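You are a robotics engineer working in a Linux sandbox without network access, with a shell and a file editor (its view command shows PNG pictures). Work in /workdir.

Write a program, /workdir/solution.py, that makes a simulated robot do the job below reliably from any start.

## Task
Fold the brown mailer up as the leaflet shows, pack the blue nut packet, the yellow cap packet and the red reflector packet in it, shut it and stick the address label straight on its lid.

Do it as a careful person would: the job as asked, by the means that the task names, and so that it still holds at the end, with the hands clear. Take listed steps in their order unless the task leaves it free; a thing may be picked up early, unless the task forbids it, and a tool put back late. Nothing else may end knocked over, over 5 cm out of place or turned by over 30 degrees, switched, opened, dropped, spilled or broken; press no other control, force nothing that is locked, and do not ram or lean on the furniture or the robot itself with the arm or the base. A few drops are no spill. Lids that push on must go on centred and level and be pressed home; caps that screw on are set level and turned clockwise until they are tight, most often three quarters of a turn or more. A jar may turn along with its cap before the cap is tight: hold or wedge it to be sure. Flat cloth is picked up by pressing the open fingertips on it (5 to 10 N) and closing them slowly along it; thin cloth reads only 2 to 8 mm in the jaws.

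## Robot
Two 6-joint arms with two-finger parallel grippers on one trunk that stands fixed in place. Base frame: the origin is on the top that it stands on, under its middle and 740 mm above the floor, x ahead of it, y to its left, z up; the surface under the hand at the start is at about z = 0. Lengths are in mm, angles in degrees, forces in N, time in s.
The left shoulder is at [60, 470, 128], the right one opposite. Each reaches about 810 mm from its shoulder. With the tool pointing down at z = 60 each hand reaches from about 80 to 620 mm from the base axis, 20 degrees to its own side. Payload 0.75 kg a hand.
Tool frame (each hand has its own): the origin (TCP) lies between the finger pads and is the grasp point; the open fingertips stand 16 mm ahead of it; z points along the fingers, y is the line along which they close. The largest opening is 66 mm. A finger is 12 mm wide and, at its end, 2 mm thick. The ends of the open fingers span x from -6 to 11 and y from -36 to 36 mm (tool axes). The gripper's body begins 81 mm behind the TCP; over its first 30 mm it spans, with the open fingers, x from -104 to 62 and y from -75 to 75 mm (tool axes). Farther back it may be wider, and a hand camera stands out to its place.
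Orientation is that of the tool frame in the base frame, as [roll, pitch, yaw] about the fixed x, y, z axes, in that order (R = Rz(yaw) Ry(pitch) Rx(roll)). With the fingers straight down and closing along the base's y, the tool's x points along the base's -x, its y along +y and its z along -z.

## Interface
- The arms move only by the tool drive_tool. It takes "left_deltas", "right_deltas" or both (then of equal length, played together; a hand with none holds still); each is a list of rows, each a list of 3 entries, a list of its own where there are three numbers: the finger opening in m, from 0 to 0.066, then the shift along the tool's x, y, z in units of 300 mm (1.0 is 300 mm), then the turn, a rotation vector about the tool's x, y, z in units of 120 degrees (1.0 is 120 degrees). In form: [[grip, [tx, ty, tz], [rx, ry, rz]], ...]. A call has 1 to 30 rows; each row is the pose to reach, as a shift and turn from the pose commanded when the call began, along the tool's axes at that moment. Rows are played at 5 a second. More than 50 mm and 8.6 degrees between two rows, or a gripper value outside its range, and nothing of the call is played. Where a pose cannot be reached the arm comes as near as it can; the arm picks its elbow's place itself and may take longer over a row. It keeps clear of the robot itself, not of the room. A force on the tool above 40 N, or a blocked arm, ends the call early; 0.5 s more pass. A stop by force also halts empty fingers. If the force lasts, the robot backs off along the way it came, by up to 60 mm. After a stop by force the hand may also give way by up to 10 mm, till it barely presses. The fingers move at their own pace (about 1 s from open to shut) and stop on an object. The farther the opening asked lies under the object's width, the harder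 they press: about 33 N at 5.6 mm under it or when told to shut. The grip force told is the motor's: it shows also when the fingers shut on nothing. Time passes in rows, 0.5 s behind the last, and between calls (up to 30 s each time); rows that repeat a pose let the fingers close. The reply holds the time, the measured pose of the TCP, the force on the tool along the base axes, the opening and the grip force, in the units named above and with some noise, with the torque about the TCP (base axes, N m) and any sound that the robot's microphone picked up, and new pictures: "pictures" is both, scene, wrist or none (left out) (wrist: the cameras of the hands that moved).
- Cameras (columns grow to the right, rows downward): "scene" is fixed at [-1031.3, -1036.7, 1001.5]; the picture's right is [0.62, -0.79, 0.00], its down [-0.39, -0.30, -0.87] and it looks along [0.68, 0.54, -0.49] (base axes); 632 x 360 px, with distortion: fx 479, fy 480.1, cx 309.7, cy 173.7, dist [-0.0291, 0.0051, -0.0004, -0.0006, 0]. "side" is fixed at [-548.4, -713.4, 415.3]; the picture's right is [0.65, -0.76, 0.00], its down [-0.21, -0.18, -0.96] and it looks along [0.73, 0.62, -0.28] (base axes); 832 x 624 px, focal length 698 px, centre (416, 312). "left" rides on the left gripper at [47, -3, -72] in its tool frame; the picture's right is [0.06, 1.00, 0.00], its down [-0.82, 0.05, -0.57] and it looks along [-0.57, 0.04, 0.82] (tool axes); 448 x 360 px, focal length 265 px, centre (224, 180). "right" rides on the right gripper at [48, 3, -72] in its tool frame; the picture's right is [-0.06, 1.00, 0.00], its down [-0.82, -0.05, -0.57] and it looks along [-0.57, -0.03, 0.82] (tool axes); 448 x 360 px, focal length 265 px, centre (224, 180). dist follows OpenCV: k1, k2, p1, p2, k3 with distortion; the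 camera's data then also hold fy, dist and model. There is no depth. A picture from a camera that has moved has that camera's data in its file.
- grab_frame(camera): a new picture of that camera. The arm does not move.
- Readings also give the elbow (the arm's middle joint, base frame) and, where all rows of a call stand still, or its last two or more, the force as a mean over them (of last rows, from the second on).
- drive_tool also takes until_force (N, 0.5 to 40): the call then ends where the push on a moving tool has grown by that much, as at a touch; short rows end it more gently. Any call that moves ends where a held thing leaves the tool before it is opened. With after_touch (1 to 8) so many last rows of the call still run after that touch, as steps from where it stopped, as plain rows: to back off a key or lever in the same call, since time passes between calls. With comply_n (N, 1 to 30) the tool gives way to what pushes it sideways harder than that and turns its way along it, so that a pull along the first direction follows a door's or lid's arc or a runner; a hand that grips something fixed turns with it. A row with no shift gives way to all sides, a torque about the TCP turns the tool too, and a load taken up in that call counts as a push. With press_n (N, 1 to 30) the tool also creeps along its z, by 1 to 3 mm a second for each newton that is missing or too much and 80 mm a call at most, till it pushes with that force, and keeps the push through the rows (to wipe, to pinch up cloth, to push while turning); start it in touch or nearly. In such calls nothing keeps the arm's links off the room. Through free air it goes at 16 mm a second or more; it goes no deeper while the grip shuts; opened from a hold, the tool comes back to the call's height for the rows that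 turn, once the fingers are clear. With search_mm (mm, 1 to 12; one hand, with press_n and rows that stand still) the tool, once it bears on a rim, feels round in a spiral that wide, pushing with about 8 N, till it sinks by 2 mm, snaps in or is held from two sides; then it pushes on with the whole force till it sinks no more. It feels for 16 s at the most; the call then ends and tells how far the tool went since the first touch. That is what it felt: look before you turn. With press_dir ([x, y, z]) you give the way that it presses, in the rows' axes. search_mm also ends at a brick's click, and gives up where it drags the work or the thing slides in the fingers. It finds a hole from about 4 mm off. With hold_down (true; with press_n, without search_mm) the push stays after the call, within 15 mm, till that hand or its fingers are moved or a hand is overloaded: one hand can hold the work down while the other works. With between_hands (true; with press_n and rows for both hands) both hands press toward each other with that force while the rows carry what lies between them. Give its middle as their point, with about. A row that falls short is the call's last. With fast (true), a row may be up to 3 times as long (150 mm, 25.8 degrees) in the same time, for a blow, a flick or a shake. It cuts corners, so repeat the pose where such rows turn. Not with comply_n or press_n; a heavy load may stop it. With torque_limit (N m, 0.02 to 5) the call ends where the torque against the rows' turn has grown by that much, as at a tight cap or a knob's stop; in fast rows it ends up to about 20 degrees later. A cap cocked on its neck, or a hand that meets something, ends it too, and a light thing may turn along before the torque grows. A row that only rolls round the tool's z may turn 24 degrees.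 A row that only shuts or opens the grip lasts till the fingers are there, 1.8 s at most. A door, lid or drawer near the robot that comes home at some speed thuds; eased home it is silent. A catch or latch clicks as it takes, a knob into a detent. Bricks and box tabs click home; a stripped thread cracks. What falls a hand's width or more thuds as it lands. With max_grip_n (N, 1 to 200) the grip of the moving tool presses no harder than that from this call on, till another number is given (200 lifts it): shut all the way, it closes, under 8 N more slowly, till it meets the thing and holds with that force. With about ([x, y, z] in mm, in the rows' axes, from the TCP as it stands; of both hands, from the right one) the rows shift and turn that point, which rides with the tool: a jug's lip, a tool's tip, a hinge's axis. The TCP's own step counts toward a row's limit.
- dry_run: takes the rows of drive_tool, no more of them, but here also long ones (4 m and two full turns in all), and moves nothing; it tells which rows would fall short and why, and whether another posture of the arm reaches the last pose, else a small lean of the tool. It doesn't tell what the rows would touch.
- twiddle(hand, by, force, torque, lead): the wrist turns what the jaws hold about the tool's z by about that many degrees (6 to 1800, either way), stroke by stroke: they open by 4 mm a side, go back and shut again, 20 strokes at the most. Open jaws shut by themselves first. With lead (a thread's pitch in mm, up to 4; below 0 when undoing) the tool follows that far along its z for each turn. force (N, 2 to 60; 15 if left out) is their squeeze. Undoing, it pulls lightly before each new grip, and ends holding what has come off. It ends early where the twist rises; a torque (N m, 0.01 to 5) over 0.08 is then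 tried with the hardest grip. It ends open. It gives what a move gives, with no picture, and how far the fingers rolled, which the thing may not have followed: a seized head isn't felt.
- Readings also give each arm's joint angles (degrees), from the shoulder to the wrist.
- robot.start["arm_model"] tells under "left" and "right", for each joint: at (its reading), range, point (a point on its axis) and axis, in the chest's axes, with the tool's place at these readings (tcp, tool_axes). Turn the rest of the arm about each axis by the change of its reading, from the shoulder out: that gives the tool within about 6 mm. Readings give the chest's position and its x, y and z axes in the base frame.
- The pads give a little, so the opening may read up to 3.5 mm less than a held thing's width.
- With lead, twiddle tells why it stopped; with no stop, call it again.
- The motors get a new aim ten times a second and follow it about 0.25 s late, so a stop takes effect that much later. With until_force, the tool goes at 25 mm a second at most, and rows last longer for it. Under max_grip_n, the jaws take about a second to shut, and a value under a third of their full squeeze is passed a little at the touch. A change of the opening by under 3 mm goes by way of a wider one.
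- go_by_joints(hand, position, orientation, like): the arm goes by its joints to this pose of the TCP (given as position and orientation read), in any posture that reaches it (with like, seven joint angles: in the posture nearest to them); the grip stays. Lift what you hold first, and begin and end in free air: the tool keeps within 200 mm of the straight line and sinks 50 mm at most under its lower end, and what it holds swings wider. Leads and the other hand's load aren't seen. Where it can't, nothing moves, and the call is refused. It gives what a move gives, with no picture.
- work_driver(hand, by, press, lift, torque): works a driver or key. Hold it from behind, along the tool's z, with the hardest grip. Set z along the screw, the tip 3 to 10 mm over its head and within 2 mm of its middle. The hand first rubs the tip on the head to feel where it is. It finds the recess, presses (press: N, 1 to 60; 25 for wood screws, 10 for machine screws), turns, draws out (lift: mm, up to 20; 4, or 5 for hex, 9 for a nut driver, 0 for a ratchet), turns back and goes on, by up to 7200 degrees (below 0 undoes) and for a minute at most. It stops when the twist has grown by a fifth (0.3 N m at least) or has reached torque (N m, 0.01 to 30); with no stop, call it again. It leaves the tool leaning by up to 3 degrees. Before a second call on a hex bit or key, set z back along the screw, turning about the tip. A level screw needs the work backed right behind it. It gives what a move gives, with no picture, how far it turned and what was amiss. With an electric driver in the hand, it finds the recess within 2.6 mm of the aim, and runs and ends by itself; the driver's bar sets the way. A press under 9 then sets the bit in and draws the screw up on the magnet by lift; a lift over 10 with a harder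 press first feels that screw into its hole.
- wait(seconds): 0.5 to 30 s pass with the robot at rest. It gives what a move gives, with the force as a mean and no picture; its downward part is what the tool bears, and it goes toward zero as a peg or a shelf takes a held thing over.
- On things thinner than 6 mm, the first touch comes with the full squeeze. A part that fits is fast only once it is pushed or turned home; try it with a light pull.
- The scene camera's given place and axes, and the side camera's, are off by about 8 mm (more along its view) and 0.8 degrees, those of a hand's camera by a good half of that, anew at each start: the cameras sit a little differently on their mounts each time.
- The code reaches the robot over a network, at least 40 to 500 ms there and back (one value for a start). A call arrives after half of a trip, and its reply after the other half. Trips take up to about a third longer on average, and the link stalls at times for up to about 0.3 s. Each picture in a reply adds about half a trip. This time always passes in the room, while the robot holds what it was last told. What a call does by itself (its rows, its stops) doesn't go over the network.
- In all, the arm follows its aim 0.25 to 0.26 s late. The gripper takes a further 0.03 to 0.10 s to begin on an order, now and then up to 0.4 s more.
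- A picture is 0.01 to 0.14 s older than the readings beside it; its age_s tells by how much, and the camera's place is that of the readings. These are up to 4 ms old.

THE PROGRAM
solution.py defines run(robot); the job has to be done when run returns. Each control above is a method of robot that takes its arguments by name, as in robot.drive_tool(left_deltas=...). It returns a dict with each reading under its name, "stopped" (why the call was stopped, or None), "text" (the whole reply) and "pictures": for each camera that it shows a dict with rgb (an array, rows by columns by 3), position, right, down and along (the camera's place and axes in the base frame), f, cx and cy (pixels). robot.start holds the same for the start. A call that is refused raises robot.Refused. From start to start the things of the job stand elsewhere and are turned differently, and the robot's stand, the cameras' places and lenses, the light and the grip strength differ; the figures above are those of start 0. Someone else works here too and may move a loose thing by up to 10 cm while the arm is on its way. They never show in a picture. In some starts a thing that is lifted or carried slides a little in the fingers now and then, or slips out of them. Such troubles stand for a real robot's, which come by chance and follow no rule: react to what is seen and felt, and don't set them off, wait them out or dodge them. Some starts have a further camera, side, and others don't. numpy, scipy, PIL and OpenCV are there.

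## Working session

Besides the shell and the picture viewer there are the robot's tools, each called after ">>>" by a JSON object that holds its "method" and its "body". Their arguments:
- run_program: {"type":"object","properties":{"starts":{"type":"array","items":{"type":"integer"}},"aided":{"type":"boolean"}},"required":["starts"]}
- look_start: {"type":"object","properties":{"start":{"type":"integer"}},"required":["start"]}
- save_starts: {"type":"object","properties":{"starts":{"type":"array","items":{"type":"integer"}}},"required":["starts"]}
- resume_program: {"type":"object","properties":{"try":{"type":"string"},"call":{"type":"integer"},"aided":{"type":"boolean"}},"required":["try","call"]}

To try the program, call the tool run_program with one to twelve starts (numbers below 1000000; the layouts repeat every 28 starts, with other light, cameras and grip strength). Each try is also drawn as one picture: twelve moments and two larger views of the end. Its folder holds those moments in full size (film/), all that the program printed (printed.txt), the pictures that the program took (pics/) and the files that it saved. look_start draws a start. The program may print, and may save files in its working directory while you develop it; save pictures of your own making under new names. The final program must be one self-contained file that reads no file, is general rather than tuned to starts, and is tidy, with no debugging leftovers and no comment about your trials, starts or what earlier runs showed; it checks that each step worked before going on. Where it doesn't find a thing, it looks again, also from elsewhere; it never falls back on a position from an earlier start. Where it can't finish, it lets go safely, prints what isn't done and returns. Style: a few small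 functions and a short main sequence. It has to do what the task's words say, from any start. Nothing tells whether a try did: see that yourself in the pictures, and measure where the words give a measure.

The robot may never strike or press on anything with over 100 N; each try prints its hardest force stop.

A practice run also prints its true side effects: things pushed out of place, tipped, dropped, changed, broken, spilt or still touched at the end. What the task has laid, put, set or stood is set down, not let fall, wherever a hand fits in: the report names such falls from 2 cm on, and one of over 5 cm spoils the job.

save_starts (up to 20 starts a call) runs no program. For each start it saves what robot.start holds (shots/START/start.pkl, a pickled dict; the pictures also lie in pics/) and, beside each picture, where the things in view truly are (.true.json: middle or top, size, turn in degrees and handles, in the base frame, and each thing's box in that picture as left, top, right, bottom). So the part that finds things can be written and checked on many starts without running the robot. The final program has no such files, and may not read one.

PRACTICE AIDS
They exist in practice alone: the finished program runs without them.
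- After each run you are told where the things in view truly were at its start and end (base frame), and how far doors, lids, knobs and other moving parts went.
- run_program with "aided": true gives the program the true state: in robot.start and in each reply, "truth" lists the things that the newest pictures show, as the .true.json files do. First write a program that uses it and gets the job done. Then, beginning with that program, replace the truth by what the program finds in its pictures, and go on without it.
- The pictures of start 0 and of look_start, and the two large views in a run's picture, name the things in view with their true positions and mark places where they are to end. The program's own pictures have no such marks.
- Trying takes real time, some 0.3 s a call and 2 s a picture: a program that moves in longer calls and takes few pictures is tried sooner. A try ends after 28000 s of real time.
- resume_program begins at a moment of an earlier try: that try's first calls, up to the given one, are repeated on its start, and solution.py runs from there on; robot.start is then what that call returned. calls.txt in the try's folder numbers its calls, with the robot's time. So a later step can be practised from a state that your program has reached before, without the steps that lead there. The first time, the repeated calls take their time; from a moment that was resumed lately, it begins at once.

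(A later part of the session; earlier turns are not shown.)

>>> {"method": "run_program", "body": {"starts": [136,137,138,139,140,141,142,143,144,145,146,147], "aided": true}}

```text
start 136: the program ran to its end; ended at 1110 s after 458 calls; force stops 0; side effects: none; picture: runs/058_start136/film.png
truly, at the start (base frame, mm): brown mailer middle [91.0, 179.0, 2.0], turned -117.0 degrees; blue nut packet middle [17.0, -122.0, 20.0], turned -2.0 degrees; brown mailer inside top [95.0, 177.0, 3.0], turned -117.0 degrees; yellow cap packet middle [22.0, -202.0, 20.0], turned 2.0 degrees; red reflector packet middle [117.0, -162.0, 20.0], turned -88.0 degrees; address label middle [215.0, -162.0, 87.0], turned -90.0 degrees; label feeder middle [258.0, -162.0, 49.0], turned -90.0 degrees; brown mailer tuck flap middle [316.0, 66.0, 2.0], turned to -0.0 degrees (shut 90.0, open 0.0); mailer leaflet middle [511.0, 155.0, 133.0], turned -78.0 degrees; brown mailer lid middle [243.0, 102.0, 2.0], turned to -0.0 degrees (shut 90.0, open 0.0); brown mailer left lid wing middle [293.0, 199.0, 2.0], turned to 0.0 degrees (shut 90.0, open 0.0); brown mailer right lid wing middle [195.0, 5.0, 2.0], turned to 0.0 degrees (shut 90.0, open 0.0); brown mailer back wall middle [168.0, 140.0, 2.0], turned to -0.0 degrees (shut 90.0, open 0.0); brown mailer left back ear middle [221.0, 248.0, 2.0], turned to 0.0 degrees (shut 90.0, open 0.0); spares board middle [147.0, -162.0, 6.0], turned -90.0 degrees; brown mailer right back ear middle [113.0, 34.0, 2.0], turned to 0.0 degrees (shut 90.0, open 0.0)
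truly, at the end (base frame, mm): brown mailer middle [278.0, 42.0, 2.0], turned -94.0 degrees; blue nut packet middle [281.0, -15.0, 11.0], turned 177.0 degrees; brown mailer inside top [282.0, 42.0, 3.0], turned -94.0 degrees; yellow cap packet middle [287.0, 97.0, 11.0], turned 176.0 degrees; red reflector packet middle [284.0, 42.0, 11.0], turned -3.0 degrees; address label middle [277.0, 25.0, 60.0], turned -94.0 degrees; brown mailer left wall top middle [285.0, 137.0, 61.0], turned to 85.3 degrees (shut 90.0, open 0.0); label feeder middle [258.0, -162.0, 49.0], turned -90.0 degrees; brown mailer right wall top middle [272.0, -53.0, 61.0], turned to 81.5 degrees (shut 90.0, open 0.0); brown mailer left front ear middle [251.0, 139.0, 32.0], turned to 89.5 degrees (shut 90.0, open 0.0); brown mailer left lid wing middle [286.0, 129.0, 37.0], turned to 89.0 degrees (shut 90.0, open 0.0); brown mailer left outer wall middle [285.0, 140.0, 31.0], turned to 89.5 degrees (shut 90.0, open 0.0); brown mailer left inner wall middle [284.0, 133.0, 32.0], turned to 93.9 degrees (shut 90.0, open 0.0); brown mailer right front ear middle [239.0, -51.0, 32.0], turned to 89.5 degrees (shut 90.0, open 0.0); brown mailer left back ear middle [316.0, 135.0, 30.0], turned to 89.5 degrees (shut 90.0, open 0.0); brown mailer right lid wing middle [275.0, -45.0, 37.0], turned to 89.0 degrees (shut 90.0, open 0.0)
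truly, parts that move: brown mailer tuck flap turns from 90 (shut) to 0 (open) degrees: -0 at the start, -0 to 116.8 on the way, 86.8 at the end; brown mailer lid turns from 90 (shut) to 0 (open) degrees: -0 at the start, -0.1 to 92.5 on the way, 92.5 at the end; brown mailer left lid wing turns from 90 (shut) to 0 (open) degrees: 0 at the start, -1 to 170 on the way, 89 at the end; brown mailer right lid wing turns from 90 (shut) to 0 (open) degrees: 0 at the start, 0 to 165.4 on the way, 89 at the end; brown mailer back wall turns from 90 (shut) to 0 (open) degrees: -0 at the start, -0 to 90.9 on the way, 89.9 at the end; brown mailer left back ear turns from 90 (shut) to 0 (open) degrees: 0 at the start, -1.2 to 172 on the way, 89.5 at the end; brown mailer right back ear turns from 90 (shut) to 0 (open) degrees: 0 at the start, -4.9 to 162.2 on the way, 89.5 at the end; brown mailer left inner wall turns from 90 (shut) to 0 (open) degrees: 0 at the start, 0 to 117.6 on the way, 93.9 at the end
done 14 ['label'] cpu 27

start 137: the program ran to its end; ended at 1294 s after 514 calls; force stops 0; side effects: none; picture: runs/058_start137/film.png
truly, at the start (base frame, mm): brown mailer middle [108.0, 187.0, 2.0], turned -127.0 degrees; blue nut packet middle [31.0, -138.0, 20.0], turned -1.0 degrees; yellow cap packet middle [38.0, -217.0, 20.0], turned 3.0 degrees; red reflector packet middle [132.0, -175.0, 20.0], turned -87.0 degrees; address label middle [230.0, -173.0, 87.0], turned -89.0 degrees; label feeder middle [273.0, -172.0, 49.0], turned -89.0 degrees; brown mailer tuck flap middle [308.0, 35.0, 2.0], turned to -0.0 degrees (shut 90.0, open 0.0); brown mailer lid middle [244.0, 84.0, 2.0], turned to -0.0 degrees (shut 90.0, open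 0.0); brown mailer left lid wing middle [310.0, 170.0, 2.0], turned to 0.0 degrees (shut 90.0, open 0.0); mailer leaflet middle [533.0, 185.0, 133.0], turned -100.0 degrees; brown mailer right lid wing middle [179.0, -3.0, 2.0], turned to 0.0 degrees (shut 90.0, open 0.0); brown mailer back wall middle [177.0, 135.0, 2.0], turned to -0.0 degrees (shut 90.0, open 0.0); spares board middle [162.0, -174.0, 6.0], turned -89.0 degrees; brown mailer left back ear middle [248.0, 231.0, 2.0], turned to 0.0 degrees (shut 90.0, open 0.0); brown mailer right back ear middle [103.0, 40.0, 2.0], turned to 0.0 degrees (shut 90.0, open 0.0); brown mailer left outer wall middle [185.0, 289.0, 2.0], turned to -0.0 degrees (shut 90.0, open 0.0)
truly, at the end (base frame, mm): brown mailer middle [271.0, 51.0, 2.0], turned -92.0 degrees; blue nut packet middle [275.0, -10.0, 11.0], turned -178.0 degrees; brown mailer inside top [275.0, 51.0, 3.0], turned -92.0 degrees; yellow cap packet middle [277.0, 103.0, 11.0], turned 178.0 degrees; red reflector packet middle [275.0, 47.0, 11.0], turned -1.0 degrees; address label middle [271.0, 33.0, 60.0], turned -92.0 degrees; brown mailer left wall top middle [274.0, 146.0, 61.0], turned to 84.4 degrees (shut 90.0, open 0.0); label feeder middle [273.0, -172.0, 49.0], turned -89.0 degrees; brown mailer right wall top middle [267.0, -44.0, 61.0], turned to 81.4 degrees (shut 90.0, open 0.0); brown mailer left front ear middle [240.0, 147.0, 32.0], turned to 89.5 degrees (shut 90.0, open 0.0); brown mailer left lid wing middle [276.0, 138.0, 37.0], turned to 89.0 degrees (shut 90.0, open 0.0); brown mailer left outer wall middle [274.0, 149.0, 31.0], turned to 89.5 degrees (shut 90.0, open 0.0); brown mailer left inner wall middle [274.0, 142.0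, 32.0], turned to 94.9 degrees (shut 90.0, open 0.0); brown mailer left back ear middle [306.0, 145.0, 30.0], turned to 89.5 degrees (shut 90.0, open 0.0); brown mailer right front ear middle [233.0, -43.0, 32.0], turned to 89.5 degrees (shut 90.0, open 0.0); brown mailer right lid wing middle [269.0, -36.0, 37.0], turned to 89.0 degrees (shut 90.0, open 0.0)
truly, parts that move: brown mailer tuck flap turns from 90 (shut) to 0 (open) degrees: -0 at the start, -0 to 111.5 on the way, 86.5 at the end; brown mailer lid turns from 90 (shut) to 0 (open) degrees: -0 at the start, -0.1 to 92.7 on the way, 92.7 at the end; brown mailer left lid wing turns from 90 (shut) to 0 (open) degrees: 0 at the start, 0 to 166.7 on the way, 89 at the end; brown mailer right lid wing turns from 90 (shut) to 0 (open) degrees: 0 at the start, -0.7 to 165.1 on the way, 89 at the end; brown mailer back wall turns from 90 (shut) to 0 (open) degrees: -0 at the start, -0 to 90.8 on the way, 89.7 at the end; brown mailer left back ear turns from 90 (shut) to 0 (open) degrees: 0 at the start, -1.2 to 172 on the way, 89.5 at the end; brown mailer right back ear turns from 90 (shut) to 0 (open) degrees: 0 at the start, -5.1 to 162 on the way, 89.5 at the end; brown mailer left outer wall turns from 90 (shut) to 0 (open) degrees: -0 at the start, -0 to 90.4 on the way, 89.5 at the end
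front wall: stopped in row 15 (left hand): the held thing left the tool; the commanded pose is now the measured one
red packet: the fingers have missed the red reflector packet
done 14 ['label'] cpu 33

start 138: the program ran to its end; ended at 1075 s after 458 calls; force stops 0; side effects: none; picture: runs/058_start138/film.png
truly, at the start (base frame, mm): brown mailer middle [104.0, 212.0, 2.0], turned -115.0 degrees; blue nut packet middle [24.0, -176.0, 20.0], turned -4.0 degrees; brown mailer inside top [107.0, 210.0, 3.0], turned -115.0 degrees; yellow cap packet middle [26.0, -257.0, 20.0], turned 0.0 degrees; red reflector packet middle [122.0, -220.0, 20.0], turned -90.0 degrees; address label middle [220.0, -224.0, 87.0], turned -92.0 degrees; label feeder middle [263.0, -226.0, 49.0], turned -92.0 degrees; brown mailer right lid wing middle [213.0, 41.0, 2.0], turned to 0.0 degrees (shut 90.0, open 0.0); brown mailer tuck flap middle [332.0, 106.0, 2.0], turned to -0.0 degrees (shut 90.0, open 0.0); brown mailer lid middle [258.0, 140.0, 2.0], turned to -0.0 degrees (shut 90.0, open 0.0); brown mailer right back ear middle [130.0, 68.0, 2.0], turned to 0.0 degrees (shut 90.0, open 0.0); mailer leaflet middle [515.0, 115.0, 133.0], turned -102.0 degrees; brown mailer back wall middle [182.0, 176.0, 2.0], turned to -0.0 degrees (shut 90.0, open 0.0); spares board middle [152.0, -221.0, 6.0], turned -92.0 degrees; brown mailer left lid wing middle [305.0, 238.0, 2.0], turned to 0.0 degrees (shut 90.0, open 0.0); brown mailer right outer wall middle [50.0, 96.0, 2.0], turned to -0.0 degrees (shut 90.0, open 0.0)
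truly, at the end (base frame, mm): brown mailer middle [276.0, 50.0, 2.0], turned -92.0 degrees; blue nut packet middle [281.0, -6.0, 11.0], turned -179.0 degrees; brown mailer inside top [280.0, 50.0, 3.0], turned -92.0 degrees; yellow cap packet middle [282.0, 104.0, 11.0], turned 178.0 degrees; red reflector packet middle [277.0, 50.0, 11.0], turned -1.0 degrees; address label middle [276.0, 33.0, 60.0], turned -92.0 degrees; brown mailer left wall top middle [279.0, 145.0, 61.0], turned to 81.2 degrees (shut 90.0, open 0.0); brown mailer right wall top middle [273.0, -46.0, 61.0], turned to 79.8 degrees (shut 90.0, open 0.0); label feeder middle [263.0, -226.0, 49.0], turned -92.0 degrees; brown mailer left front ear middle [245.0, 146.0, 32.0], turned to 89.5 degrees (shut 90.0, open 0.0); brown mailer right front ear middle [238.0, -44.0, 32.0], turned to 89.5 degrees (shut 90.0, open 0.0); brown mailer left lid wing middle [281.0, 137.0, 37.0], turned to 89.2 degrees (shut 90.0, open 0.0); brown mailer left outer wall middle [279.0, 148.0, 31.0], turned to 89.6 degrees (shut 90.0, open 0.0); brown mailer right lid wing middle [275.0, -38.0, 37.0], turned to 89.0 degrees (shut 90.0, open 0.0); brown mailer left inner wall middle [279.0, 141.0, 33.0], turned to 98.0 degrees (shut 90.0, open 0.0); brown mailer right outer wall middle [272.0, -49.0, 31.0], turned to 89.6 degrees (shut 90.0, open 0.0)
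truly, parts that move: brown mailer right lid wing turns from 90 (shut) to 0 (open) degrees: 0 at the start, -0.3 to 164 on the way, 89 at the end; brown mailer tuck flap turns from 90 (shut) to 0 (open) degrees: -0 at the start, -0 to 115.7 on the way, 85.9 at the end; brown mailer lid turns from 90 (shut) to 0 (open) degrees: -0 at the start, -0.1 to 93.3 on the way, 93.3 at the end; brown mailer right back ear turns from 90 (shut) to 0 (open) degrees: 0 at the start, -4.5 to 162.6 on the way, 89.5 at the end; brown mailer back wall turns from 90 (shut) to 0 (open) degrees: -0 at the start, -0 to 90.2 on the way, 89.1 at the end; brown mailer left lid wing turns from 90 (shut) to 0 (open) degrees: 0 at the start, 0 to 169.8 on the way, 89.2 at the end; brown mailer right outer wall turns from 90 (shut) to 0 (open) degrees: -0 at the start, -3.1 to 90.4 on the way, 89.6 at the end; brown mailer left wall top turns from 90 (shut) to 0 (open) degrees: 0 at the start, 0 to 95.7 on the way, 81.2 at the end
done 14 ['label'] cpu 29

start 139: the program ran to its end; ended at 999 s after 452 calls; force stops 0; side effects: none; picture: runs/058_start139/film.png
truly, at the start (base frame, mm): brown mailer middle [58.0, 210.0, 2.0], turned -91.0 degrees; blue nut packet middle [13.0, -183.0, 20.0], turned -7.0 degrees; brown mailer inside top [62.0, 210.0, 3.0], turned -91.0 degrees; yellow cap packet middle [11.0, -263.0, 20.0], turned -3.0 degrees; red reflector packet middle [109.0, -232.0, 20.0], turned -93.0 degrees; address label middle [207.0, -240.0, 87.0], turned -95.0 degrees; yellow cloth middle [376.0, 582.0, 18.0], its own corners [[260.0, 544.0, 1.0], [351.0, 577.0, 1.0], [494.0, 676.0, 1.0], [387.0, 536.0, 55.0]], 21% lying open; label feeder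 middle [250.0, -244.0, 49.0], turned -95.0 degrees; brown mailer left lid wing middle [231.0, 317.0, 2.0], turned to 0.0 degrees (shut 90.0, open 0.0); brown mailer tuck flap middle [309.0, 207.0, 2.0], turned to -0.0 degrees (shut 90.0, open 0.0); spares board middle [139.0, -234.0, 6.0], turned -95.0 degrees; brown mailer left back ear middle [144.0, 329.0, 2.0], turned to 0.0 degrees (shut 90.0, open 0.0); brown mailer lid middle [228.0, 208.0, 2.0], turned to -0.0 degrees (shut 90.0, open 0.0); mailer leaflet middle [500.0, 100.0, 133.0], turned -97.0 degrees; brown mailer left outer wall middle [60.0, 338.0, 2.0], turned to -0.0 degrees (shut 90.0, open 0.0); brown mailer back wall middle [144.0, 209.0, 2.0], turned to -0.0 degrees (shut 90.0, open 0.0)
truly, at the end (base frame, mm): brown mailer middle [269.0, 56.0, 2.0], turned -94.0 degrees; blue nut packet middle [272.0, 1.0, 11.0], turned 179.0 degrees; brown mailer inside top [272.0, 56.0, 3.0], turned -94.0 degrees; yellow cap packet middle [277.0, 114.0, 11.0], turned 176.0 degrees; red reflector packet middle [272.0, 57.0, 11.0], turned -4.0 degrees; address label middle [267.0, 40.0, 60.0], turned -94.0 degrees; brown mailer left wall top middle [275.0, 151.0, 61.0], turned to 80.3 degrees (shut 90.0, open 0.0); brown mailer right wall top middle [262.0, -39.0, 61.0], turned to 78.2 degrees (shut 90.0, open 0.0); brown mailer left lid wing middle [277.0, 143.0, 37.0], turned to 89.0 degrees (shut 90.0, open 0.0); brown mailer left outer wall middle [275.0, 154.0, 31.0], turned to 89.6 degrees (shut 90.0, open 0.0); brown mailer left front ear middle [241.0, 153.0, 32.0], turned to 89.5 degrees (shut 90.0, open 0.0); brown mailer left inner wall middle [275.0, 147.0, 33.0], turned to 98.9 degrees (shut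 90.0, open 0.0); label feeder middle [250.0, -244.0, 49.0], turned -95.0 degrees; brown mailer left back ear middle [307.0, 149.0, 30.0], turned to 89.5 degrees (shut 90.0, open 0.0); brown mailer right front ear middle [228.0, -37.0, 32.0], turned to 89.5 degrees (shut 90.0, open 0.0); brown mailer right lid wing middle [265.0, -31.0, 37.0], turned to 89.0 degrees (shut 90.0, open 0.0)
truly, parts that move: brown mailer left lid wing turns from 90 (shut) to 0 (open) degrees: 0 at the start, -0.7 to 166.5 on the way, 89 at the end; brown mailer tuck flap turns from 90 (shut) to 0 (open) degrees: -0 at the start, -0 to 112.9 on the way, 86.2 at the end; brown mailer left back ear turns from 90 (shut) to 0 (open) degrees: 0 at the start, -1.1 to 172 on the way, 89.5 at the end; brown mailer lid turns from 90 (shut) to 0 (open) degrees: -0 at the start, -0.1 to 93 on the way, 93 at the end; brown mailer left outer wall turns from 90 (shut) to 0 (open) degrees: -0 at the start, -0 to 90.6 on the way, 89.6 at the end; brown mailer back wall turns from 90 (shut) to 0 (open) degrees: -0 at the start, -0 to 90.3 on the way, 89.4 at the end; brown mailer left front ear turns from 90 (shut) to 0 (open) degrees: -0 at the start, -29.3 to 163.8 on the way, 89.5 at the end; brown mailer right lid wing turns from 90 (shut) to 0 (open) degrees: 0 at the start, 0 to 164.4 on the way, 89 at the end
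done 14 ['label'] cpu 29

start 140: the program ran to its end; ended at 1177 s after 544 calls; force stops 0; side effects: none; picture: runs/058_start140/film.png
truly, at the start (base frame, mm): brown mailer middle [102.0, 191.0, 2.0], turned -83.0 degrees; blue nut packet middle [17.0, -185.0, 20.0], turned 3.0 degrees; brown mailer inside top [106.0, 192.0, 3.0], turned -83.0 degrees; yellow cap packet middle [28.0, -265.0, 20.0], turned 7.0 degrees; red reflector packet middle [120.0, -217.0, 20.0], turned -83.0 degrees; address label middle [217.0, -209.0, 87.0], turned -85.0 degrees; brown mailer right lid wing middle [284.0, 103.0, 2.0], turned to 0.0 degrees (shut 90.0, open 0.0); brown mailer right back ear middle [200.0, 82.0, 2.0], turned to 0.0 degrees (shut 90.0, open 0.0); brown mailer right inner wall middle [124.0, -1.0, 2.0], turned to 0.0 degrees (shut 90.0, open 0.0); brown mailer right wall top middle [120.0, 31.0, 2.0], turned to 0.0 degrees (shut 90.0, open 0.0); label feeder middle [260.0, -206.0, 49.0], turned -85.0 degrees; brown mailer right outer wall middle [116.0, 64.0, 2.0], turned to -0.0 degrees (shut 90.0, open 0.0); brown mailer lid middle [271.0, 211.0, 2.0], turned to -0.0 degrees (shut 90.0, open 0.0); mailer leaflet middle [520.0, 153.0, 133.0], turned -94.0 degrees; brown mailer back wall middle [187.0, 201.0, 2.0], turned to -0.0 degrees (shut 90.0, open 0.0); brown mailer tuck flap middle [351.0, 220.0, 2.0], turned to -0.0 degrees (shut 90.0, open 0.0)
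truly, at the end (base frame, mm): brown mailer middle [280.0, 45.0, 2.0], turned -92.0 degrees; blue nut packet middle [283.0, -12.0, 11.0], turned 179.0 degrees; brown mailer inside top [284.0, 45.0, 3.0], turned -92.0 degrees; yellow cap packet middle [285.0, 100.0, 11.0], turned 178.0 degrees; red reflector packet middle [285.0, 44.0, 11.0], turned -2.0 degrees; address label middle [280.0, 28.0, 60.0], turned -92.0 degrees; brown mailer right wall top middle [276.0, -50.0, 61.0], turned to 79.8 degrees (shut 90.0, open 0.0); brown mailer left wall top middle [284.0, 140.0, 61.0], turned to 82.5 degrees (shut 90.0, open 0.0); label feeder middle [260.0, -206.0, 49.0], turned -85.0 degrees; brown mailer right front ear middle [242.0, -48.0, 32.0], turned to 89.5 degrees (shut 90.0, open 0.0); brown mailer right lid wing middle [278.0, -42.0, 37.0], turned to 89.0 degrees (shut 90.0, open 0.0); brown mailer left front ear middle [250.0, 142.0, 32.0], turned to 89.5 degrees (shut 90.0, open 0.0); brown mailer right outer wall middle [276.0, -53.0, 31.0], turned to 89.6 degrees (shut 90.0, open 0.0); brown mailer left lid wing middle [286.0, 133.0, 37.0], turned to 89.0 degrees (shut 90.0, open 0.0); brown mailer right inner wall middle [276.0, -46.0, 33.0], turned to 99.4 degrees (shut 90.0, open 0.0); brown mailer left outer wall middle [284.0, 144.0, 31.0], turned to 89.6 degrees (shut 90.0, open 0.0)
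truly, parts that move: brown mailer right lid wing turns from 90 (shut) to 0 (open) degrees: 0 at the start, 0 to 167 on the way, 89 at the end; brown mailer right back ear turns from 90 (shut) to 0 (open) degrees: 0 at the start, -4.6 to 162.1 on the way, 89.5 at the end; brown mailer right inner wall turns from 90 (shut) to 0 (open) degrees: 0 at the start, 0 to 119.5 on the way, 99.4 at the end; brown mailer right wall top turns from 90 (shut) to 0 (open) degrees: 0 at the start, -1.1 to 93.3 on the way, 79.8 at the end; brown mailer right outer wall turns from 90 (shut) to 0 (open) degrees: -0 at the start, -5.6 to 90.4 on the way, 89.6 at the end; brown mailer lid turns from 90 (shut) to 0 (open) degrees: -0 at the start, -0.1 to 92.6 on the way, 92.6 at the end; brown mailer back wall turns from 90 (shut) to 0 (open) degrees: -0 at the start, -0 to 90.7 on the way, 89.8 at the end; brown mailer tuck flap turns from 90 (shut) to 0 (open) degrees: -0 at the start, -0 to 112.8 on the way, 86.6 at the end
FAULT 1 yellow cap packet -17
done 14 ['label'] cpu 34

start 141: the program ran to its end; ended at 1323 s after 505 calls; force stops 1, the hardest at 45 N; side effects: none; picture: runs/058_start141/film.png
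truly, at the start (base frame, mm): brown mailer middle [115.0, 213.0, 2.0], turned -82.0 degrees; blue nut packet middle [14.0, -118.0, 20.0], turned -3.0 degrees; yellow cap packet middle [17.0, -198.0, 20.0], turned 1.0 degrees; red reflector packet middle [113.0, -160.0, 20.0], turned -89.0 degrees; address label middle [211.0, -163.0, 87.0], turned -91.0 degrees; mailer leaflet middle [502.0, 170.0, 133.0], turned -89.0 degrees; brown mailer right lid wing middle [300.0, 130.0, 2.0], turned to 0.0 degrees (shut 90.0, open 0.0); label feeder middle [254.0, -164.0, 49.0], turned -91.0 degrees; brown mailer right back ear middle [216.0, 107.0, 2.0], turned to 0.0 degrees (shut 90.0, open 0.0); brown mailer lid middle [283.0, 238.0, 2.0], turned to -0.0 degrees (shut 90.0, open 0.0); brown mailer tuck flap middle [363.0, 249.0, 2.0], turned to -0.0 degrees (shut 90.0, open 0.0); brown mailer back wall middle [200.0, 225.0, 2.0], turned to -0.0 degrees (shut 90.0, open 0.0); brown mailer right outer wall middle [133.0, 86.0, 2.0], turned to -0.0 degrees (shut 90.0, open 0.0); brown mailer right wall top middle [138.0, 54.0, 2.0], turned to 0.0 degrees (shut 90.0, open 0.0); brown mailer right inner wall middle [142.0, 22.0, 2.0], turned to 0.0 degrees (shut 90.0, open 0.0); spares board middle [143.0, -161.0, 6.0], turned -91.0 degrees
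truly, at the end (base frame, mm): brown mailer middle [277.0, 54.0, 2.0], turned -91.0 degrees; blue nut packet middle [281.0, -3.0, 11.0], turned -179.0 degrees; brown mailer inside top [281.0, 54.0, 3.0], turned -91.0 degrees; yellow cap packet middle [270.0, 107.0, 11.0], turned 180.0 degrees; red reflector packet middle [281.0, 53.0, 11.0], turned -1.0 degrees; address label middle [275.0, 37.0, 60.0], turned -90.0 degrees; label feeder middle [254.0, -164.0, 49.0], turned -91.0 degrees; brown mailer left wall top middle [279.0, 149.0, 61.0], turned to 82.1 degrees (shut 90.0, open 0.0); brown mailer right wall top middle [276.0, -41.0, 61.0], turned to 82.0 degrees (shut 90.0, open 0.0); brown mailer left lid wing middle [280.0, 142.0, 37.0], turned to 89.0 degrees (shut 90.0, open 0.0); brown mailer left outer wall middle [279.0, 153.0, 31.0], turned to 89.6 degrees (shut 90.0, open 0.0); brown mailer left front ear middle [245.0, 150.0, 31.0], turned to 89.5 degrees (shut 90.0, open 0.0); brown mailer right front ear middle [242.0, -41.0, 31.0], turned to 89.5 degrees (shut 90.0, open 0.0); brown mailer left inner wall middle [279.0, 146.0, 32.0], turned to 97.2 degrees (shut 90.0, open 0.0); brown mailer right lid wing middle [278.0, -33.0, 37.0], turned to 88.6 degrees (shut 90.0, open 0.0); brown mailer right outer wall middle [276.0, -44.0, 31.0], turned to 89.6 degrees (shut 90.0, open 0.0)
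truly, parts that move: brown mailer right lid wing turns from 90 (shut) to 0 (open) degrees: 0 at the start, 0 to 163.6 on the way, 88.6 at the end; brown mailer right back ear turns from 90 (shut) to 0 (open) degrees: 0 at the start, -5.1 to 160.5 on the way, 89.5 at the end; brown mailer lid turns from 90 (shut) to 0 (open) degrees: -0 at the start, -0.4 to 92.3 on the way, 92.3 at the end; brown mailer tuck flap turns from 90 (shut) to 0 (open) degrees: -0 at the start, -0 to 123.4 on the way, 87 at the end; brown mailer back wall turns from 90 (shut) to 0 (open) degrees: -0 at the start, -0 to 91.8 on the way, 90.1 at the end; brown mailer right outer wall turns from 90 (shut) to 0 (open) degrees: -0 at the start, -8.5 to 90.4 on the way, 89.6 at the end; brown mailer right wall top turns from 90 (shut) to 0 (open) degrees: 0 at the start, -1.1 to 98.9 on the way, 82 at the end; brown mailer right inner wall turns from 90 (shut) to 0 (open) degrees: 0 at the start, 0 to 119.7 on the way, 97.6 at the end
STOP 264 take_packet:1509<pack stopped in row 3 (right hand): the force on the tool passed its limit at 45 N (the readings are from after the
blue packet: stopped in row 3 (right hand): the force on the tool passed its limit at 45 N (the readings are from after the stop); the commanded pose is now the measured one
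blue packet: stopped in row 1 (right hand): the held thing left the tool; the commanded pose is now the measured one
FAULT 1 yellow cap packet -17
done 14 ['label'] cpu 31

start 142: the program ran to its end; ended at 1049 s after 482 calls; force stops 0; side effects: none; picture: runs/058_start142/film.png
truly, at the start (base frame, mm): brown mailer middle [106.0, 217.0, 2.0], turned -89.0 degrees; blue nut packet middle [33.0, -126.0, 20.0], turned -6.0 degrees; brown mailer inside top [110.0, 217.0, 3.0], turned -89.0 degrees; yellow cap packet middle [33.0, -206.0, 20.0], turned -2.0 degrees; red reflector packet middle [130.0, -173.0, 20.0], turned -92.0 degrees; address label middle [228.0, -180.0, 87.0], turned -94.0 degrees; label feeder middle [271.0, -183.0, 49.0], turned -94.0 degrees; mailer leaflet middle [489.0, 218.0, 133.0], turned -84.0 degrees; brown mailer right lid wing middle [279.0, 111.0, 2.0], turned to 0.0 degrees (shut 90.0, open 0.0); brown mailer tuck flap middle [357.0, 221.0, 2.0], turned to -0.0 degrees (shut 90.0, open 0.0); spares board middle [160.0, -175.0, 6.0], turned -94.0 degrees; brown mailer lid middle [276.0, 220.0, 2.0], turned to -0.0 degrees (shut 90.0, open 0.0); brown mailer right back ear middle [192.0, 99.0, 2.0], turned to 0.0 degrees (shut 90.0, open 0.0); brown mailer back wall middle [192.0, 219.0, 2.0], turned to -0.0 degrees (shut 90.0, open 0.0); brown mailer right inner wall middle [109.0, 24.0, 2.0], turned to 0.0 degrees (shut 90.0, open 0.0); brown mailer left lid wing middle [275.0, 329.0, 2.0], turned to 0.0 degrees (shut 90.0, open 0.0)
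truly, at the end (base frame, mm): brown mailer middle [273.0, 53.0, 2.0], turned -92.0 degrees; blue nut packet middle [276.0, -3.0, 11.0], turned -179.0 degrees; brown mailer inside top [277.0, 53.0, 3.0], turned -92.0 degrees; yellow cap packet middle [282.0, 105.0, 11.0], turned 177.0 degrees; red reflector packet middle [263.0, 55.0, 11.0], turned -2.0 degrees; address label middle [274.0, 33.0, 60.0], turned -92.0 degrees; brown mailer left wall top middle [275.0, 148.0, 61.0], turned to 84.0 degrees (shut 90.0, open 0.0); label feeder middle [271.0, -183.0, 49.0], turned -94.0 degrees; brown mailer right wall top middle [270.0, -42.0, 61.0], turned to 84.4 degrees (shut 90.0, open 0.0); brown mailer left lid wing middle [277.0, 140.0, 37.0], turned to 89.0 degrees (shut 90.0, open 0.0); brown mailer left front ear middle [242.0, 149.0, 32.0], turned to 89.5 degrees (shut 90.0, open 0.0); brown mailer left outer wall middle [275.0, 152.0, 31.0], turned to 89.5 degrees (shut 90.0, open 0.0); brown mailer left inner wall middle [275.0, 144.0, 32.0], turned to 95.3 degrees (shut 90.0, open 0.0); brown mailer left back ear middle [307.0, 147.0, 30.0], turned to 89.5 degrees (shut 90.0, open 0.0); brown mailer right front ear middle [236.0, -41.0, 32.0], turned to 89.5 degrees (shut 90.0, open 0.0); brown mailer lid middle [275.0, 53.0, 58.0], turned to 92.9 degrees (shut 90.0, open 0.0)
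truly, parts that move: brown mailer right lid wing turns from 90 (shut) to 0 (open) degrees: 0 at the start, 0 to 165.6 on the way, 89 at the end; brown mailer tuck flap turns from 90 (shut) to 0 (open) degrees: -0 at the start, -0 to 112.9 on the way, 86.4 at the end; brown mailer lid turns from 90 (shut) to 0 (open) degrees: -0 at the start, -0.1 to 92.9 on the way, 92.9 at the end; brown mailer right back ear turns from 90 (shut) to 0 (open) degrees: 0 at the start, -4.7 to 161.6 on the way, 89.5 at the end; brown mailer back wall turns from 90 (shut) to 0 (open) degrees: -0 at the start, -0.1 to 90.7 on the way, 89.6 at the end; brown mailer right inner wall turns from 90 (shut) to 0 (open) degrees: 0 at the start, 0 to 112.7 on the way, 94.9 at the end; brown mailer left lid wing turns from 90 (shut) to 0 (open) degrees: 0 at the start, -0.4 to 168.2 on the way, 89 at the end; brown mailer left back ear turns from 90 (shut) to 0 (open) degrees: 0 at the start, -1.1 to 171.4 on the way, 89.5 at the end
FAULT 2 red reflector packet -20
done 14 ['label'] cpu 28

start 143: the program ran to its end; ended at 1182 s after 553 calls; force stops 0; side effects: none; picture: runs/058_start143/film.png
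truly, at the start (base frame, mm): brown mailer middle [120.0, 162.0, 2.0], turned -72.0 degrees; blue nut packet middle [72.0, -148.0, 20.0], turned -20.0 degrees; brown mailer inside top [124.0, 163.0, 3.0], turned -72.0 degrees; yellow cap packet middle [52.0, -226.0, 20.0], turned -16.0 degrees; red reflector packet middle [155.0, -217.0, 20.0], turned -106.0 degrees; address label middle [248.0, -247.0, 87.0], turned -108.0 degrees; brown mailer right back ear middle [238.0, 74.0, 2.0], turned to 0.0 degrees (shut 90.0, open 0.0); brown mailer right lid wing middle [317.0, 112.0, 2.0], turned to 0.0 degrees (shut 90.0, open 0.0); brown mailer right inner wall middle [180.0, -21.0, 2.0], turned to 0.0 degrees (shut 90.0, open 0.0); brown mailer right wall top middle [170.0, 9.0, 2.0], turned to 0.0 degrees (shut 90.0, open 0.0); brown mailer right outer wall middle [160.0, 40.0, 2.0], turned to -0.0 degrees (shut 90.0, open 0.0); label feeder middle [289.0, -261.0, 49.0], turned -108.0 degrees; brown mailer back wall middle [202.0, 189.0, 2.0], turned to -0.0 degrees (shut 90.0, open 0.0); brown mailer lid middle [282.0, 215.0, 2.0], turned to -0.0 degrees (shut 90.0, open 0.0); brown mailer right front ear middle [77.0, 22.0, 2.0], turned to -0.0 degrees (shut 90.0, open 0.0); spares board middle [183.0, -226.0, 6.0], turned -108.0 degrees
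truly, at the end (base frame, mm): brown mailer middle [248.0, 39.0, 2.0], turned -98.0 degrees; blue nut packet middle [245.0, -18.0, 11.0], turned 173.0 degrees; brown mailer inside top [252.0, 39.0, 3.0], turned -98.0 degrees; yellow cap packet middle [260.0, 93.0, 11.0], turned 171.0 degrees; red reflector packet middle [238.0, 42.0, 11.0], turned -8.0 degrees; address label middle [245.0, 21.0, 60.0], turned -98.0 degrees; brown mailer right wall top middle [234.0, -55.0, 61.0], turned to 82.6 degrees (shut 90.0, open 0.0); brown mailer left wall top middle [261.0, 133.0, 61.0], turned to 82.2 degrees (shut 90.0, open 0.0); brown mailer right lid wing middle [238.0, -48.0, 37.0], turned to 89.0 degrees (shut 90.0, open 0.0); brown mailer right outer wall middle [234.0, -58.0, 31.0], turned to 89.6 degrees (shut 90.0, open 0.0); brown mailer left lid wing middle [262.0, 125.0, 37.0], turned to 89.0 degrees (shut 90.0, open 0.0); brown mailer right inner wall middle [235.0, -51.0, 32.0], turned to 96.6 degrees (shut 90.0, open 0.0); brown mailer left outer wall middle [262.0, 137.0, 31.0], turned to 89.6 degrees (shut 90.0, open 0.0); brown mailer left inner wall middle [261.0, 130.0, 32.0], turned to 97.0 degrees (shut 90.0, open 0.0); brown mailer left front ear middle [230.0, 138.0, 30.0], turned to 89.5 degrees (shut 90.0, open 0.0); brown mailer right back ear middle [266.0, -60.0, 30.0], turned to 89.5 degrees (shut 90.0, open 0.0)
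truly, parts that move: brown mailer right back ear turns from 90 (shut) to 0 (open) degrees: 0 at the start, -4.1 to 161.9 on the way, 89.5 at the end; brown mailer right lid wing turns from 90 (shut) to 0 (open) degrees: 0 at the start, 0 to 166.2 on the way, 89 at the end; brown mailer right inner wall turns from 90 (shut) to 0 (open) degrees: 0 at the start, 0 to 106.9 on the way, 96.6 at the end; brown mailer right wall top turns from 90 (shut) to 0 (open) degrees: 0 at the start, -1.1 to 96.7 on the way, 82.6 at the end; brown mailer right outer wall turns from 90 (shut) to 0 (open) degrees: -0 at the start, -2.9 to 90.5 on the way, 89.6 at the end; brown mailer back wall turns from 90 (shut) to 0 (open) degrees: -0 at the start, -0 to 90.8 on the way, 89.4 at the end; brown mailer lid turns from 90 (shut) to 0 (open) degrees: -0 at the start, -0 to 93 on the way, 93 at the end; brown mailer right front ear turns from 90 (shut) to 0 (open) degrees: -0 at the start, -34.5 to 160 on the way, 89.5 at the end
left wall: the roll has not gone down inside the ears
left wall: the roll has not gone down inside the ears
blue packet: stopped in row 8 (right hand): the held thing left the tool; the commanded pose is now the measured one
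FAULT 2 red reflector packet -20
done 14 ['label'] cpu 37

start 144: the program ran to its end; ended at 1170 s after 474 calls; force stops 0; side effects: none; picture: runs/058_start144/film.png
truly, at the start (base frame, mm): brown mailer middle [84.0, 195.0, 2.0], turned -106.0 degrees; blue nut packet middle [33.0, -176.0, 20.0], turned -4.0 degrees; brown mailer inside top [88.0, 194.0, 3.0], turned -106.0 degrees; yellow cap packet middle [35.0, -256.0, 20.0], turned 0.0 degrees; red reflector packet middle [131.0, -219.0, 20.0], turned -90.0 degrees; address label middle [229.0, -222.0, 87.0], turned -92.0 degrees; yellow cloth middle [376.0, 582.0, 18.0], its own corners [[260.0, 544.0, 1.0], [351.0, 577.0, 1.0], [494.0, 676.0, 1.0], [387.0, 536.0, 55.0]], 21% lying open; label feeder middle [272.0, -224.0, 49.0], turned -92.0 degrees; brown mailer left lid wing middle [278.0, 254.0, 2.0], turned to 0.0 degrees (shut 90.0, open 0.0); brown mailer left back ear middle [198.0, 288.0, 2.0], turned to 0.0 degrees (shut 90.0, open 0.0); brown mailer left inner wall middle [136.0, 381.0, 2.0], turned to 0.0 degrees (shut 90.0, open 0.0); spares board middle [161.0, -220.0, 6.0], turned -92.0 degrees; brown mailer left wall top middle [127.0, 350.0, 2.0], turned to 0.0 degrees (shut 90.0, open 0.0); brown mailer left outer wall middle [118.0, 319.0, 2.0], turned to -0.0 degrees (shut 90.0, open 0.0); mailer leaflet middle [503.0, 124.0, 133.0], turned -90.0 degrees; brown mailer tuck flap middle [326.0, 128.0, 2.0], turned to -0.0 degrees (shut 90.0, open 0.0)
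truly, at the end (base frame, mm): brown mailer middle [272.0, 41.0, 2.0], turned -94.0 degrees; blue nut packet middle [274.0, -18.0, 11.0], turned 180.0 degrees; brown mailer inside top [276.0, 40.0, 3.0], turned -94.0 degrees; yellow cap packet middle [281.0, 92.0, 11.0], turned 175.0 degrees; red reflector packet middle [260.0, 40.0, 11.0], turned -4.0 degrees; address label middle [271.0, 21.0, 60.0], turned -94.0 degrees; brown mailer left wall top middle [278.0, 136.0, 61.0], turned to 83.0 degrees (shut 90.0, open 0.0); brown mailer right wall top middle [265.0, -54.0, 61.0], turned to 81.7 degrees (shut 90.0, open 0.0); label feeder middle [272.0, -224.0, 49.0], turned -92.0 degrees; brown mailer left lid wing middle [279.0, 128.0, 37.0], turned to 89.0 degrees (shut 90.0, open 0.0); brown mailer left outer wall middle [279.0, 139.0, 31.0], turned to 89.6 degrees (shut 90.0, open 0.0); brown mailer left inner wall middle [278.0, 132.0, 32.0], turned to 96.3 degrees (shut 90.0, open 0.0); brown mailer left front ear middle [246.0, 138.0, 30.0], turned to 89.5 degrees (shut 90.0, open 0.0); brown mailer left back ear middle [310.0, 133.0, 30.0], turned to 89.5 degrees (shut 90.0, open 0.0); brown mailer right lid wing middle [267.0, -47.0, 37.0], turned to 89.0 degrees (shut 90.0, open 0.0); brown mailer right outer wall middle [265.0, -58.0, 31.0], turned to 89.6 degrees (shut 90.0, open 0.0)
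truly, parts that move: brown mailer left lid wing turns from 90 (shut) to 0 (open) degrees: 0 at the start, -1 to 169.3 on the way, 89 at the end; brown mailer left back ear turns from 90 (shut) to 0 (open) degrees: 0 at the start, -1.2 to 172 on the way, 89.5 at the end; brown mailer left inner wall turns from 90 (shut) to 0 (open) degrees: 0 at the start, 0 to 113.3 on the way, 96.3 at the end; brown mailer left wall top turns from 90 (shut) to 0 (open) degrees: 0 at the start, 0 to 98.3 on the way, 83 at the end; brown mailer left outer wall turns from 90 (shut) to 0 (open) degrees: -0 at the start, -0 to 90.4 on the way, 89.6 at the end; brown mailer tuck flap turns from 90 (shut) to 0 (open) degrees: -0 at the start, -0 to 113.6 on the way, 87.2 at the end; brown mailer left front ear turns from 90 (shut) to 0 (open) degrees: -0 at the start, -31.7 to 166.3 on the way, 89.5 at the end; brown mailer back wall turns from 90 (shut) to 0 (open) degrees: -0 at the start, -0 to 91 on the way, 90.2 at the end
FAULT 2 red reflector packet -20
done 14 ['label'] cpu 29

start 145: the program ran to its end; ended at 1196 s after 470 calls; force stops 0; side effects: none; picture: runs/058_start145/film.png
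truly, at the start (base frame, mm): brown mailer middle [56.0, 176.0, 2.0], turned -97.0 degrees; blue nut packet middle [20.0, -139.0, 20.0], turned -1.0 degrees; brown mailer inside top [60.0, 176.0, 3.0], turned -97.0 degrees; yellow cap packet middle [27.0, -218.0, 20.0], turned 3.0 degrees; red reflector packet middle [121.0, -177.0, 20.0], turned -87.0 degrees; address label middle [219.0, -175.0, 87.0], turned -89.0 degrees; mailer leaflet middle [510.0, 162.0, 133.0], turned -98.0 degrees; brown mailer tuck flap middle [305.0, 146.0, 2.0], turned to -0.0 degrees (shut 90.0, open 0.0); brown mailer right lid wing middle [213.0, 48.0, 2.0], turned to 0.0 degrees (shut 90.0, open 0.0); brown mailer lid middle [225.0, 156.0, 2.0], turned to -0.0 degrees (shut 90.0, open 0.0); label feeder middle [262.0, -174.0, 49.0], turned -89.0 degrees; brown mailer right back ear middle [125.0, 47.0, 2.0], turned to 0.0 degrees (shut 90.0, open 0.0); brown mailer left lid wing middle [239.0, 263.0, 2.0], turned to 0.0 degrees (shut 90.0, open 0.0); brown mailer back wall middle [141.0, 166.0, 2.0], turned to -0.0 degrees (shut 90.0, open 0.0); brown mailer left back ear middle [155.0, 285.0, 2.0], turned to 0.0 degrees (shut 90.0, open 0.0); spares board middle [151.0, -176.0, 6.0], turned -89.0 degrees
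truly, at the end (base frame, mm): brown mailer middle [269.0, 58.0, 2.0], turned -92.0 degrees; blue nut packet middle [275.0, 3.0, 11.0], turned -178.0 degrees; brown mailer inside top [273.0, 58.0, 3.0], turned -92.0 degrees; yellow cap packet middle [273.0, 112.0, 11.0], turned 178.0 degrees; red reflector packet middle [273.0, 59.0, 11.0], turned -2.0 degrees; address label middle [268.0, 39.0, 60.0], turned -92.0 degrees; brown mailer left wall top middle [272.0, 153.0, 61.0], turned to 86.9 degrees (shut 90.0, open 0.0); label feeder middle [262.0, -174.0, 49.0], turned -89.0 degrees; brown mailer right wall top middle [265.0, -37.0, 61.0], turned to 86.9 degrees (shut 90.0, open 0.0); brown mailer left lid wing middle [275.0, 145.0, 37.0], turned to 89.0 degrees (shut 90.0, open 0.0); brown mailer left front ear middle [238.0, 154.0, 32.0], turned to 89.5 degrees (shut 90.0, open 0.0); brown mailer left outer wall middle [272.0, 156.0, 31.0], turned to 89.5 degrees (shut 90.0, open 0.0); brown mailer left inner wall middle [272.0, 149.0, 32.0], turned to 92.4 degrees (shut 90.0, open 0.0); brown mailer right front ear middle [232.0, -36.0, 32.0], turned to 89.5 degrees (shut 90.0, open 0.0); brown mailer right lid wing middle [268.0, -30.0, 37.0], turned to 89.0 degrees (shut 90.0, open 0.0); brown mailer left back ear middle [304.0, 152.0, 30.0], turned to 89.5 degrees (shut 90.0, open 0.0)
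truly, parts that move: brown mailer tuck flap turns from 90 (shut) to 0 (open) degrees: -0 at the start, -0 to 118.1 on the way, 85.6 at the end; brown mailer right lid wing turns from 90 (shut) to 0 (open) degrees: 0 at the start, -1 to 161.4 on the way, 89 at the end; brown mailer lid turns from 90 (shut) to 0 (open) degrees: -0 at the start, -0.1 to 93.6 on the way, 93.6 at the end; brown mailer right back ear turns from 90 (shut) to 0 (open) degrees: 0 at the start, -4.8 to 163.5 on the way, 89.5 at the end; brown mailer left lid wing turns from 90 (shut) to 0 (open) degrees: 0 at the start, 0 to 164 on the way, 89 at the end; brown mailer back wall turns from 90 (shut) to 0 (open) degrees: -0 at the start, -0 to 90.1 on the way, 88.8 at the end; brown mailer left back ear turns from 90 (shut) to 0 (open) degrees: 0 at the start, -1.1 to 170.1 on the way, 89.5 at the end; brown mailer left inner wall turns from 90 (shut) to 0 (open) degrees: 0 at the start, 0 to 109.5 on the way, 92.4 at the end
done 14 ['label'] cpu 28

start 146: the program ran to its end; ended at 992 s after 457 calls; force stops 0; side effects: none; picture: runs/058_start146/film.png
truly, at the start (base frame, mm): brown mailer middle [107.0, 201.0, 2.0], turned -83.0 degrees; blue nut packet middle [62.0, -165.0, 20.0], turned -11.0 degrees; brown mailer inside top [111.0, 202.0, 3.0], turned -83.0 degrees; yellow cap packet middle [55.0, -245.0, 20.0], turned -7.0 degrees; red reflector packet middle [155.0, -220.0, 20.0], turned -97.0 degrees; address label middle [252.0, -235.0, 87.0], turned -99.0 degrees; brown mailer right lid wing middle [291.0, 116.0, 2.0], turned to 0.0 degrees (shut 90.0, open 0.0); brown mailer right back ear middle [206.0, 93.0, 2.0], turned to 0.0 degrees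 (shut 90.0, open 0.0); mailer leaflet middle [515.0, 214.0, 133.0], turned -79.0 degrees; brown mailer tuck flap middle [356.0, 234.0, 2.0], turned to -0.0 degrees (shut 90.0, open 0.0); brown mailer lid middle [276.0, 223.0, 2.0], turned to -0.0 degrees (shut 90.0, open 0.0); label feeder middle [294.0, -242.0, 49.0], turned -99.0 degrees; brown mailer right inner wall middle [132.0, 10.0, 2.0], turned to 0.0 degrees (shut 90.0, open 0.0); brown mailer right wall top middle [127.0, 42.0, 2.0], turned to 0.0 degrees (shut 90.0, open 0.0); brown mailer right outer wall middle [123.0, 74.0, 2.0], turned to -0.0 degrees (shut 90.0, open 0.0); brown mailer back wall middle [192.0, 212.0, 2.0], turned to -0.0 degrees (shut 90.0, open 0.0)
truly, at the end (base frame, mm): brown mailer middle [281.0, 49.0, 2.0], turned -95.0 degrees; blue nut packet middle [279.0, -9.0, 11.0], turned 178.0 degrees; brown mailer inside top [285.0, 49.0, 3.0], turned -95.0 degrees; yellow cap packet middle [290.0, 99.0, 11.0], turned 174.0 degrees; red reflector packet middle [284.0, 47.0, 11.0], turned -4.0 degrees; address label middle [281.0, 30.0, 60.0], turned -95.0 degrees; brown mailer left wall top middle [289.0, 144.0, 61.0], turned to 83.4 degrees (shut 90.0, open 0.0); brown mailer right wall top middle [274.0, -46.0, 61.0], turned to 77.4 degrees (shut 90.0, open 0.0); brown mailer left front ear middle [254.0, 147.0, 32.0], turned to 89.5 degrees (shut 90.0, open 0.0); brown mailer left lid wing middle [289.0, 136.0, 37.0], turned to 89.0 degrees (shut 90.0, open 0.0); brown mailer left outer wall middle [289.0, 147.0, 31.0], turned to 89.6 degrees (shut 90.0, open 0.0); brown mailer left inner wall middle [288.0, 140.0, 32.0], turned to 95.9 degrees (shut 90.0, open 0.0); brown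 mailer left back ear middle [320.0, 142.0, 29.0], turned to 89.5 degrees (shut 90.0, open 0.0); label feeder middle [294.0, -242.0, 49.0], turned -99.0 degrees; brown mailer right front ear middle [239.0, -43.0, 32.0], turned to 89.5 degrees (shut 90.0, open 0.0); brown mailer right lid wing middle [275.0, -38.0, 37.0], turned to 89.0 degrees (shut 90.0, open 0.0)
truly, parts that move: brown mailer right lid wing turns from 90 (shut) to 0 (open) degrees: 0 at the start, 0 to 163.4 on the way, 89 at the end; brown mailer right back ear turns from 90 (shut) to 0 (open) degrees: 0 at the start, -4.7 to 161.5 on the way, 89.5 at the end; brown mailer tuck flap turns from 90 (shut) to 0 (open) degrees: -0 at the start, -0 to 126.3 on the way, 88 at the end; brown mailer lid turns from 90 (shut) to 0 (open) degrees: -0 at the start, -0.1 to 91.4 on the way, 91.4 at the end; brown mailer right inner wall turns from 90 (shut) to 0 (open) degrees: 0 at the start, 0 to 117.2 on the way, 101.8 at the end; brown mailer right wall top turns from 90 (shut) to 0 (open) degrees: 0 at the start, -1.1 to 87.9 on the way, 77.4 at the end; brown mailer right outer wall turns from 90 (shut) to 0 (open) degrees: -0 at the start, -6.2 to 90.4 on the way, 89.7 at the end; brown mailer back wall turns from 90 (shut) to 0 (open) degrees: -0 at the start, -0 to 91 on the way, 91 at the end
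done 14 ['label'] cpu 28

start 147: the program ran to its end; ended at 1174 s after 487 calls; force stops 0; side effects: none; picture: runs/058_start147/film.png
truly, at the start (base frame, mm): brown mailer middle [76.0, 183.0, 2.0], turned -108.0 degrees; blue nut packet middle [31.0, -175.0, 20.0], turned 4.0 degrees; brown mailer inside top [80.0, 182.0, 3.0], turned -108.0 degrees; yellow cap packet middle [45.0, -254.0, 20.0], turned 8.0 degrees; red reflector packet middle [135.0, -204.0, 20.0], turned -82.0 degrees; address label middle [232.0, -193.0, 87.0], turned -84.0 degrees; brown mailer right lid wing middle [205.0, 27.0, 2.0], turned to 0.0 degrees (shut 90.0, open 0.0); brown mailer tuck flap middle [315.0, 105.0, 2.0], turned to -0.0 degrees (shut 90.0, open 0.0); brown mailer lid middle [238.0, 130.0, 2.0], turned to -0.0 degrees (shut 90.0, open 0.0); label feeder middle [275.0, -188.0, 49.0], turned -84.0 degrees; brown mailer right back ear middle [119.0, 43.0, 2.0], turned to 0.0 degrees (shut 90.0, open 0.0); brown mailer back wall middle [158.0, 157.0, 2.0], turned to -0.0 degrees (shut 90.0, open 0.0); brown mailer left lid wing middle [273.0, 233.0, 2.0], turned to 0.0 degrees (shut 90.0, open 0.0); mailer leaflet middle [527.0, 193.0, 133.0], turned -87.0 degrees; spares board middle [165.0, -200.0, 6.0], turned -84.0 degrees; brown mailer right outer wall middle [36.0, 62.0, 2.0], turned to -0.0 degrees (shut 90.0, open 0.0)
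truly, at the end (base frame, mm): brown mailer middle [273.0, 43.0, 2.0], turned -95.0 degrees; blue nut packet middle [274.0, -13.0, 11.0], turned 177.0 degrees; brown mailer inside top [277.0, 43.0, 3.0], turned -95.0 degrees; yellow cap packet middle [281.0, 98.0, 11.0], turned 176.0 degrees; red reflector packet middle [269.0, 46.0, 11.0], turned -5.0 degrees; address label middle [271.0, 25.0, 60.0], turned -95.0 degrees; brown mailer left wall top middle [281.0, 138.0, 60.0], turned to 91.3 degrees (shut 90.0, open 0.0); label feeder middle [275.0, -188.0, 49.0], turned -84.0 degrees; brown mailer right wall top middle [264.0, -52.0, 61.0], turned to 83.2 degrees (shut 90.0, open 0.0); brown mailer left front ear middle [247.0, 141.0, 32.0], turned to 89.5 degrees (shut 90.0, open 0.0); brown mailer left lid wing middle [282.0, 130.0, 37.0], turned to 89.0 degrees (shut 90.0, open 0.0); brown mailer left outer wall middle [281.0, 141.0, 31.0], turned to 89.5 degrees (shut 90.0, open 0.0); brown mailer left inner wall middle [281.0, 134.0, 31.0], turned to 88.0 degrees (shut 90.0, open 0.0); brown mailer left back ear middle [312.0, 135.0, 30.0], turned to 89.5 degrees (shut 90.0, open 0.0); brown mailer right front ear middle [230.0, -49.0, 32.0], turned to 89.5 degrees (shut 90.0, open 0.0); brown mailer right lid wing middle [267.0, -44.0, 37.0], turned to 89.0 degrees (shut 90.0, open 0.0)
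truly, parts that move: brown mailer right lid wing turns from 90 (shut) to 0 (open) degrees: 0 at the start, -0.4 to 164.2 on the way, 89 at the end; brown mailer tuck flap turns from 90 (shut) to 0 (open) degrees: -0 at the start, -0 to 110.4 on the way, 87.2 at the end; brown mailer lid turns from 90 (shut) to 0 (open) degrees: -0 at the start, -0.1 to 92.1 on the way, 92.1 at the end; brown mailer right back ear turns from 90 (shut) to 0 (open) degrees: 0 at the start, -4.7 to 162.6 on the way, 89.5 at the end; brown mailer back wall turns from 90 (shut) to 0 (open) degrees: -0 at the start, -0 to 91 on the way, 90.3 at the end; brown mailer left lid wing turns from 90 (shut) to 0 (open) degrees: 0 at the start, -0.8 to 168.2 on the way, 89 at the end; brown mailer right outer wall turns from 90 (shut) to 0 (open) degrees: -0 at the start, -3.7 to 90.5 on the way, 89.6 at the end; brown mailer left inner wall turns from 90 (shut) to 0 (open) degrees: 0 at the start, 0 to 114.6 on the way, 88 at the end
yellow packet: stopped in row 7 (right hand): the held thing left the tool; the commanded pose is now the measured one
FAULT 2 red reflector packet -20
done 14 ['label'] cpu 28
```

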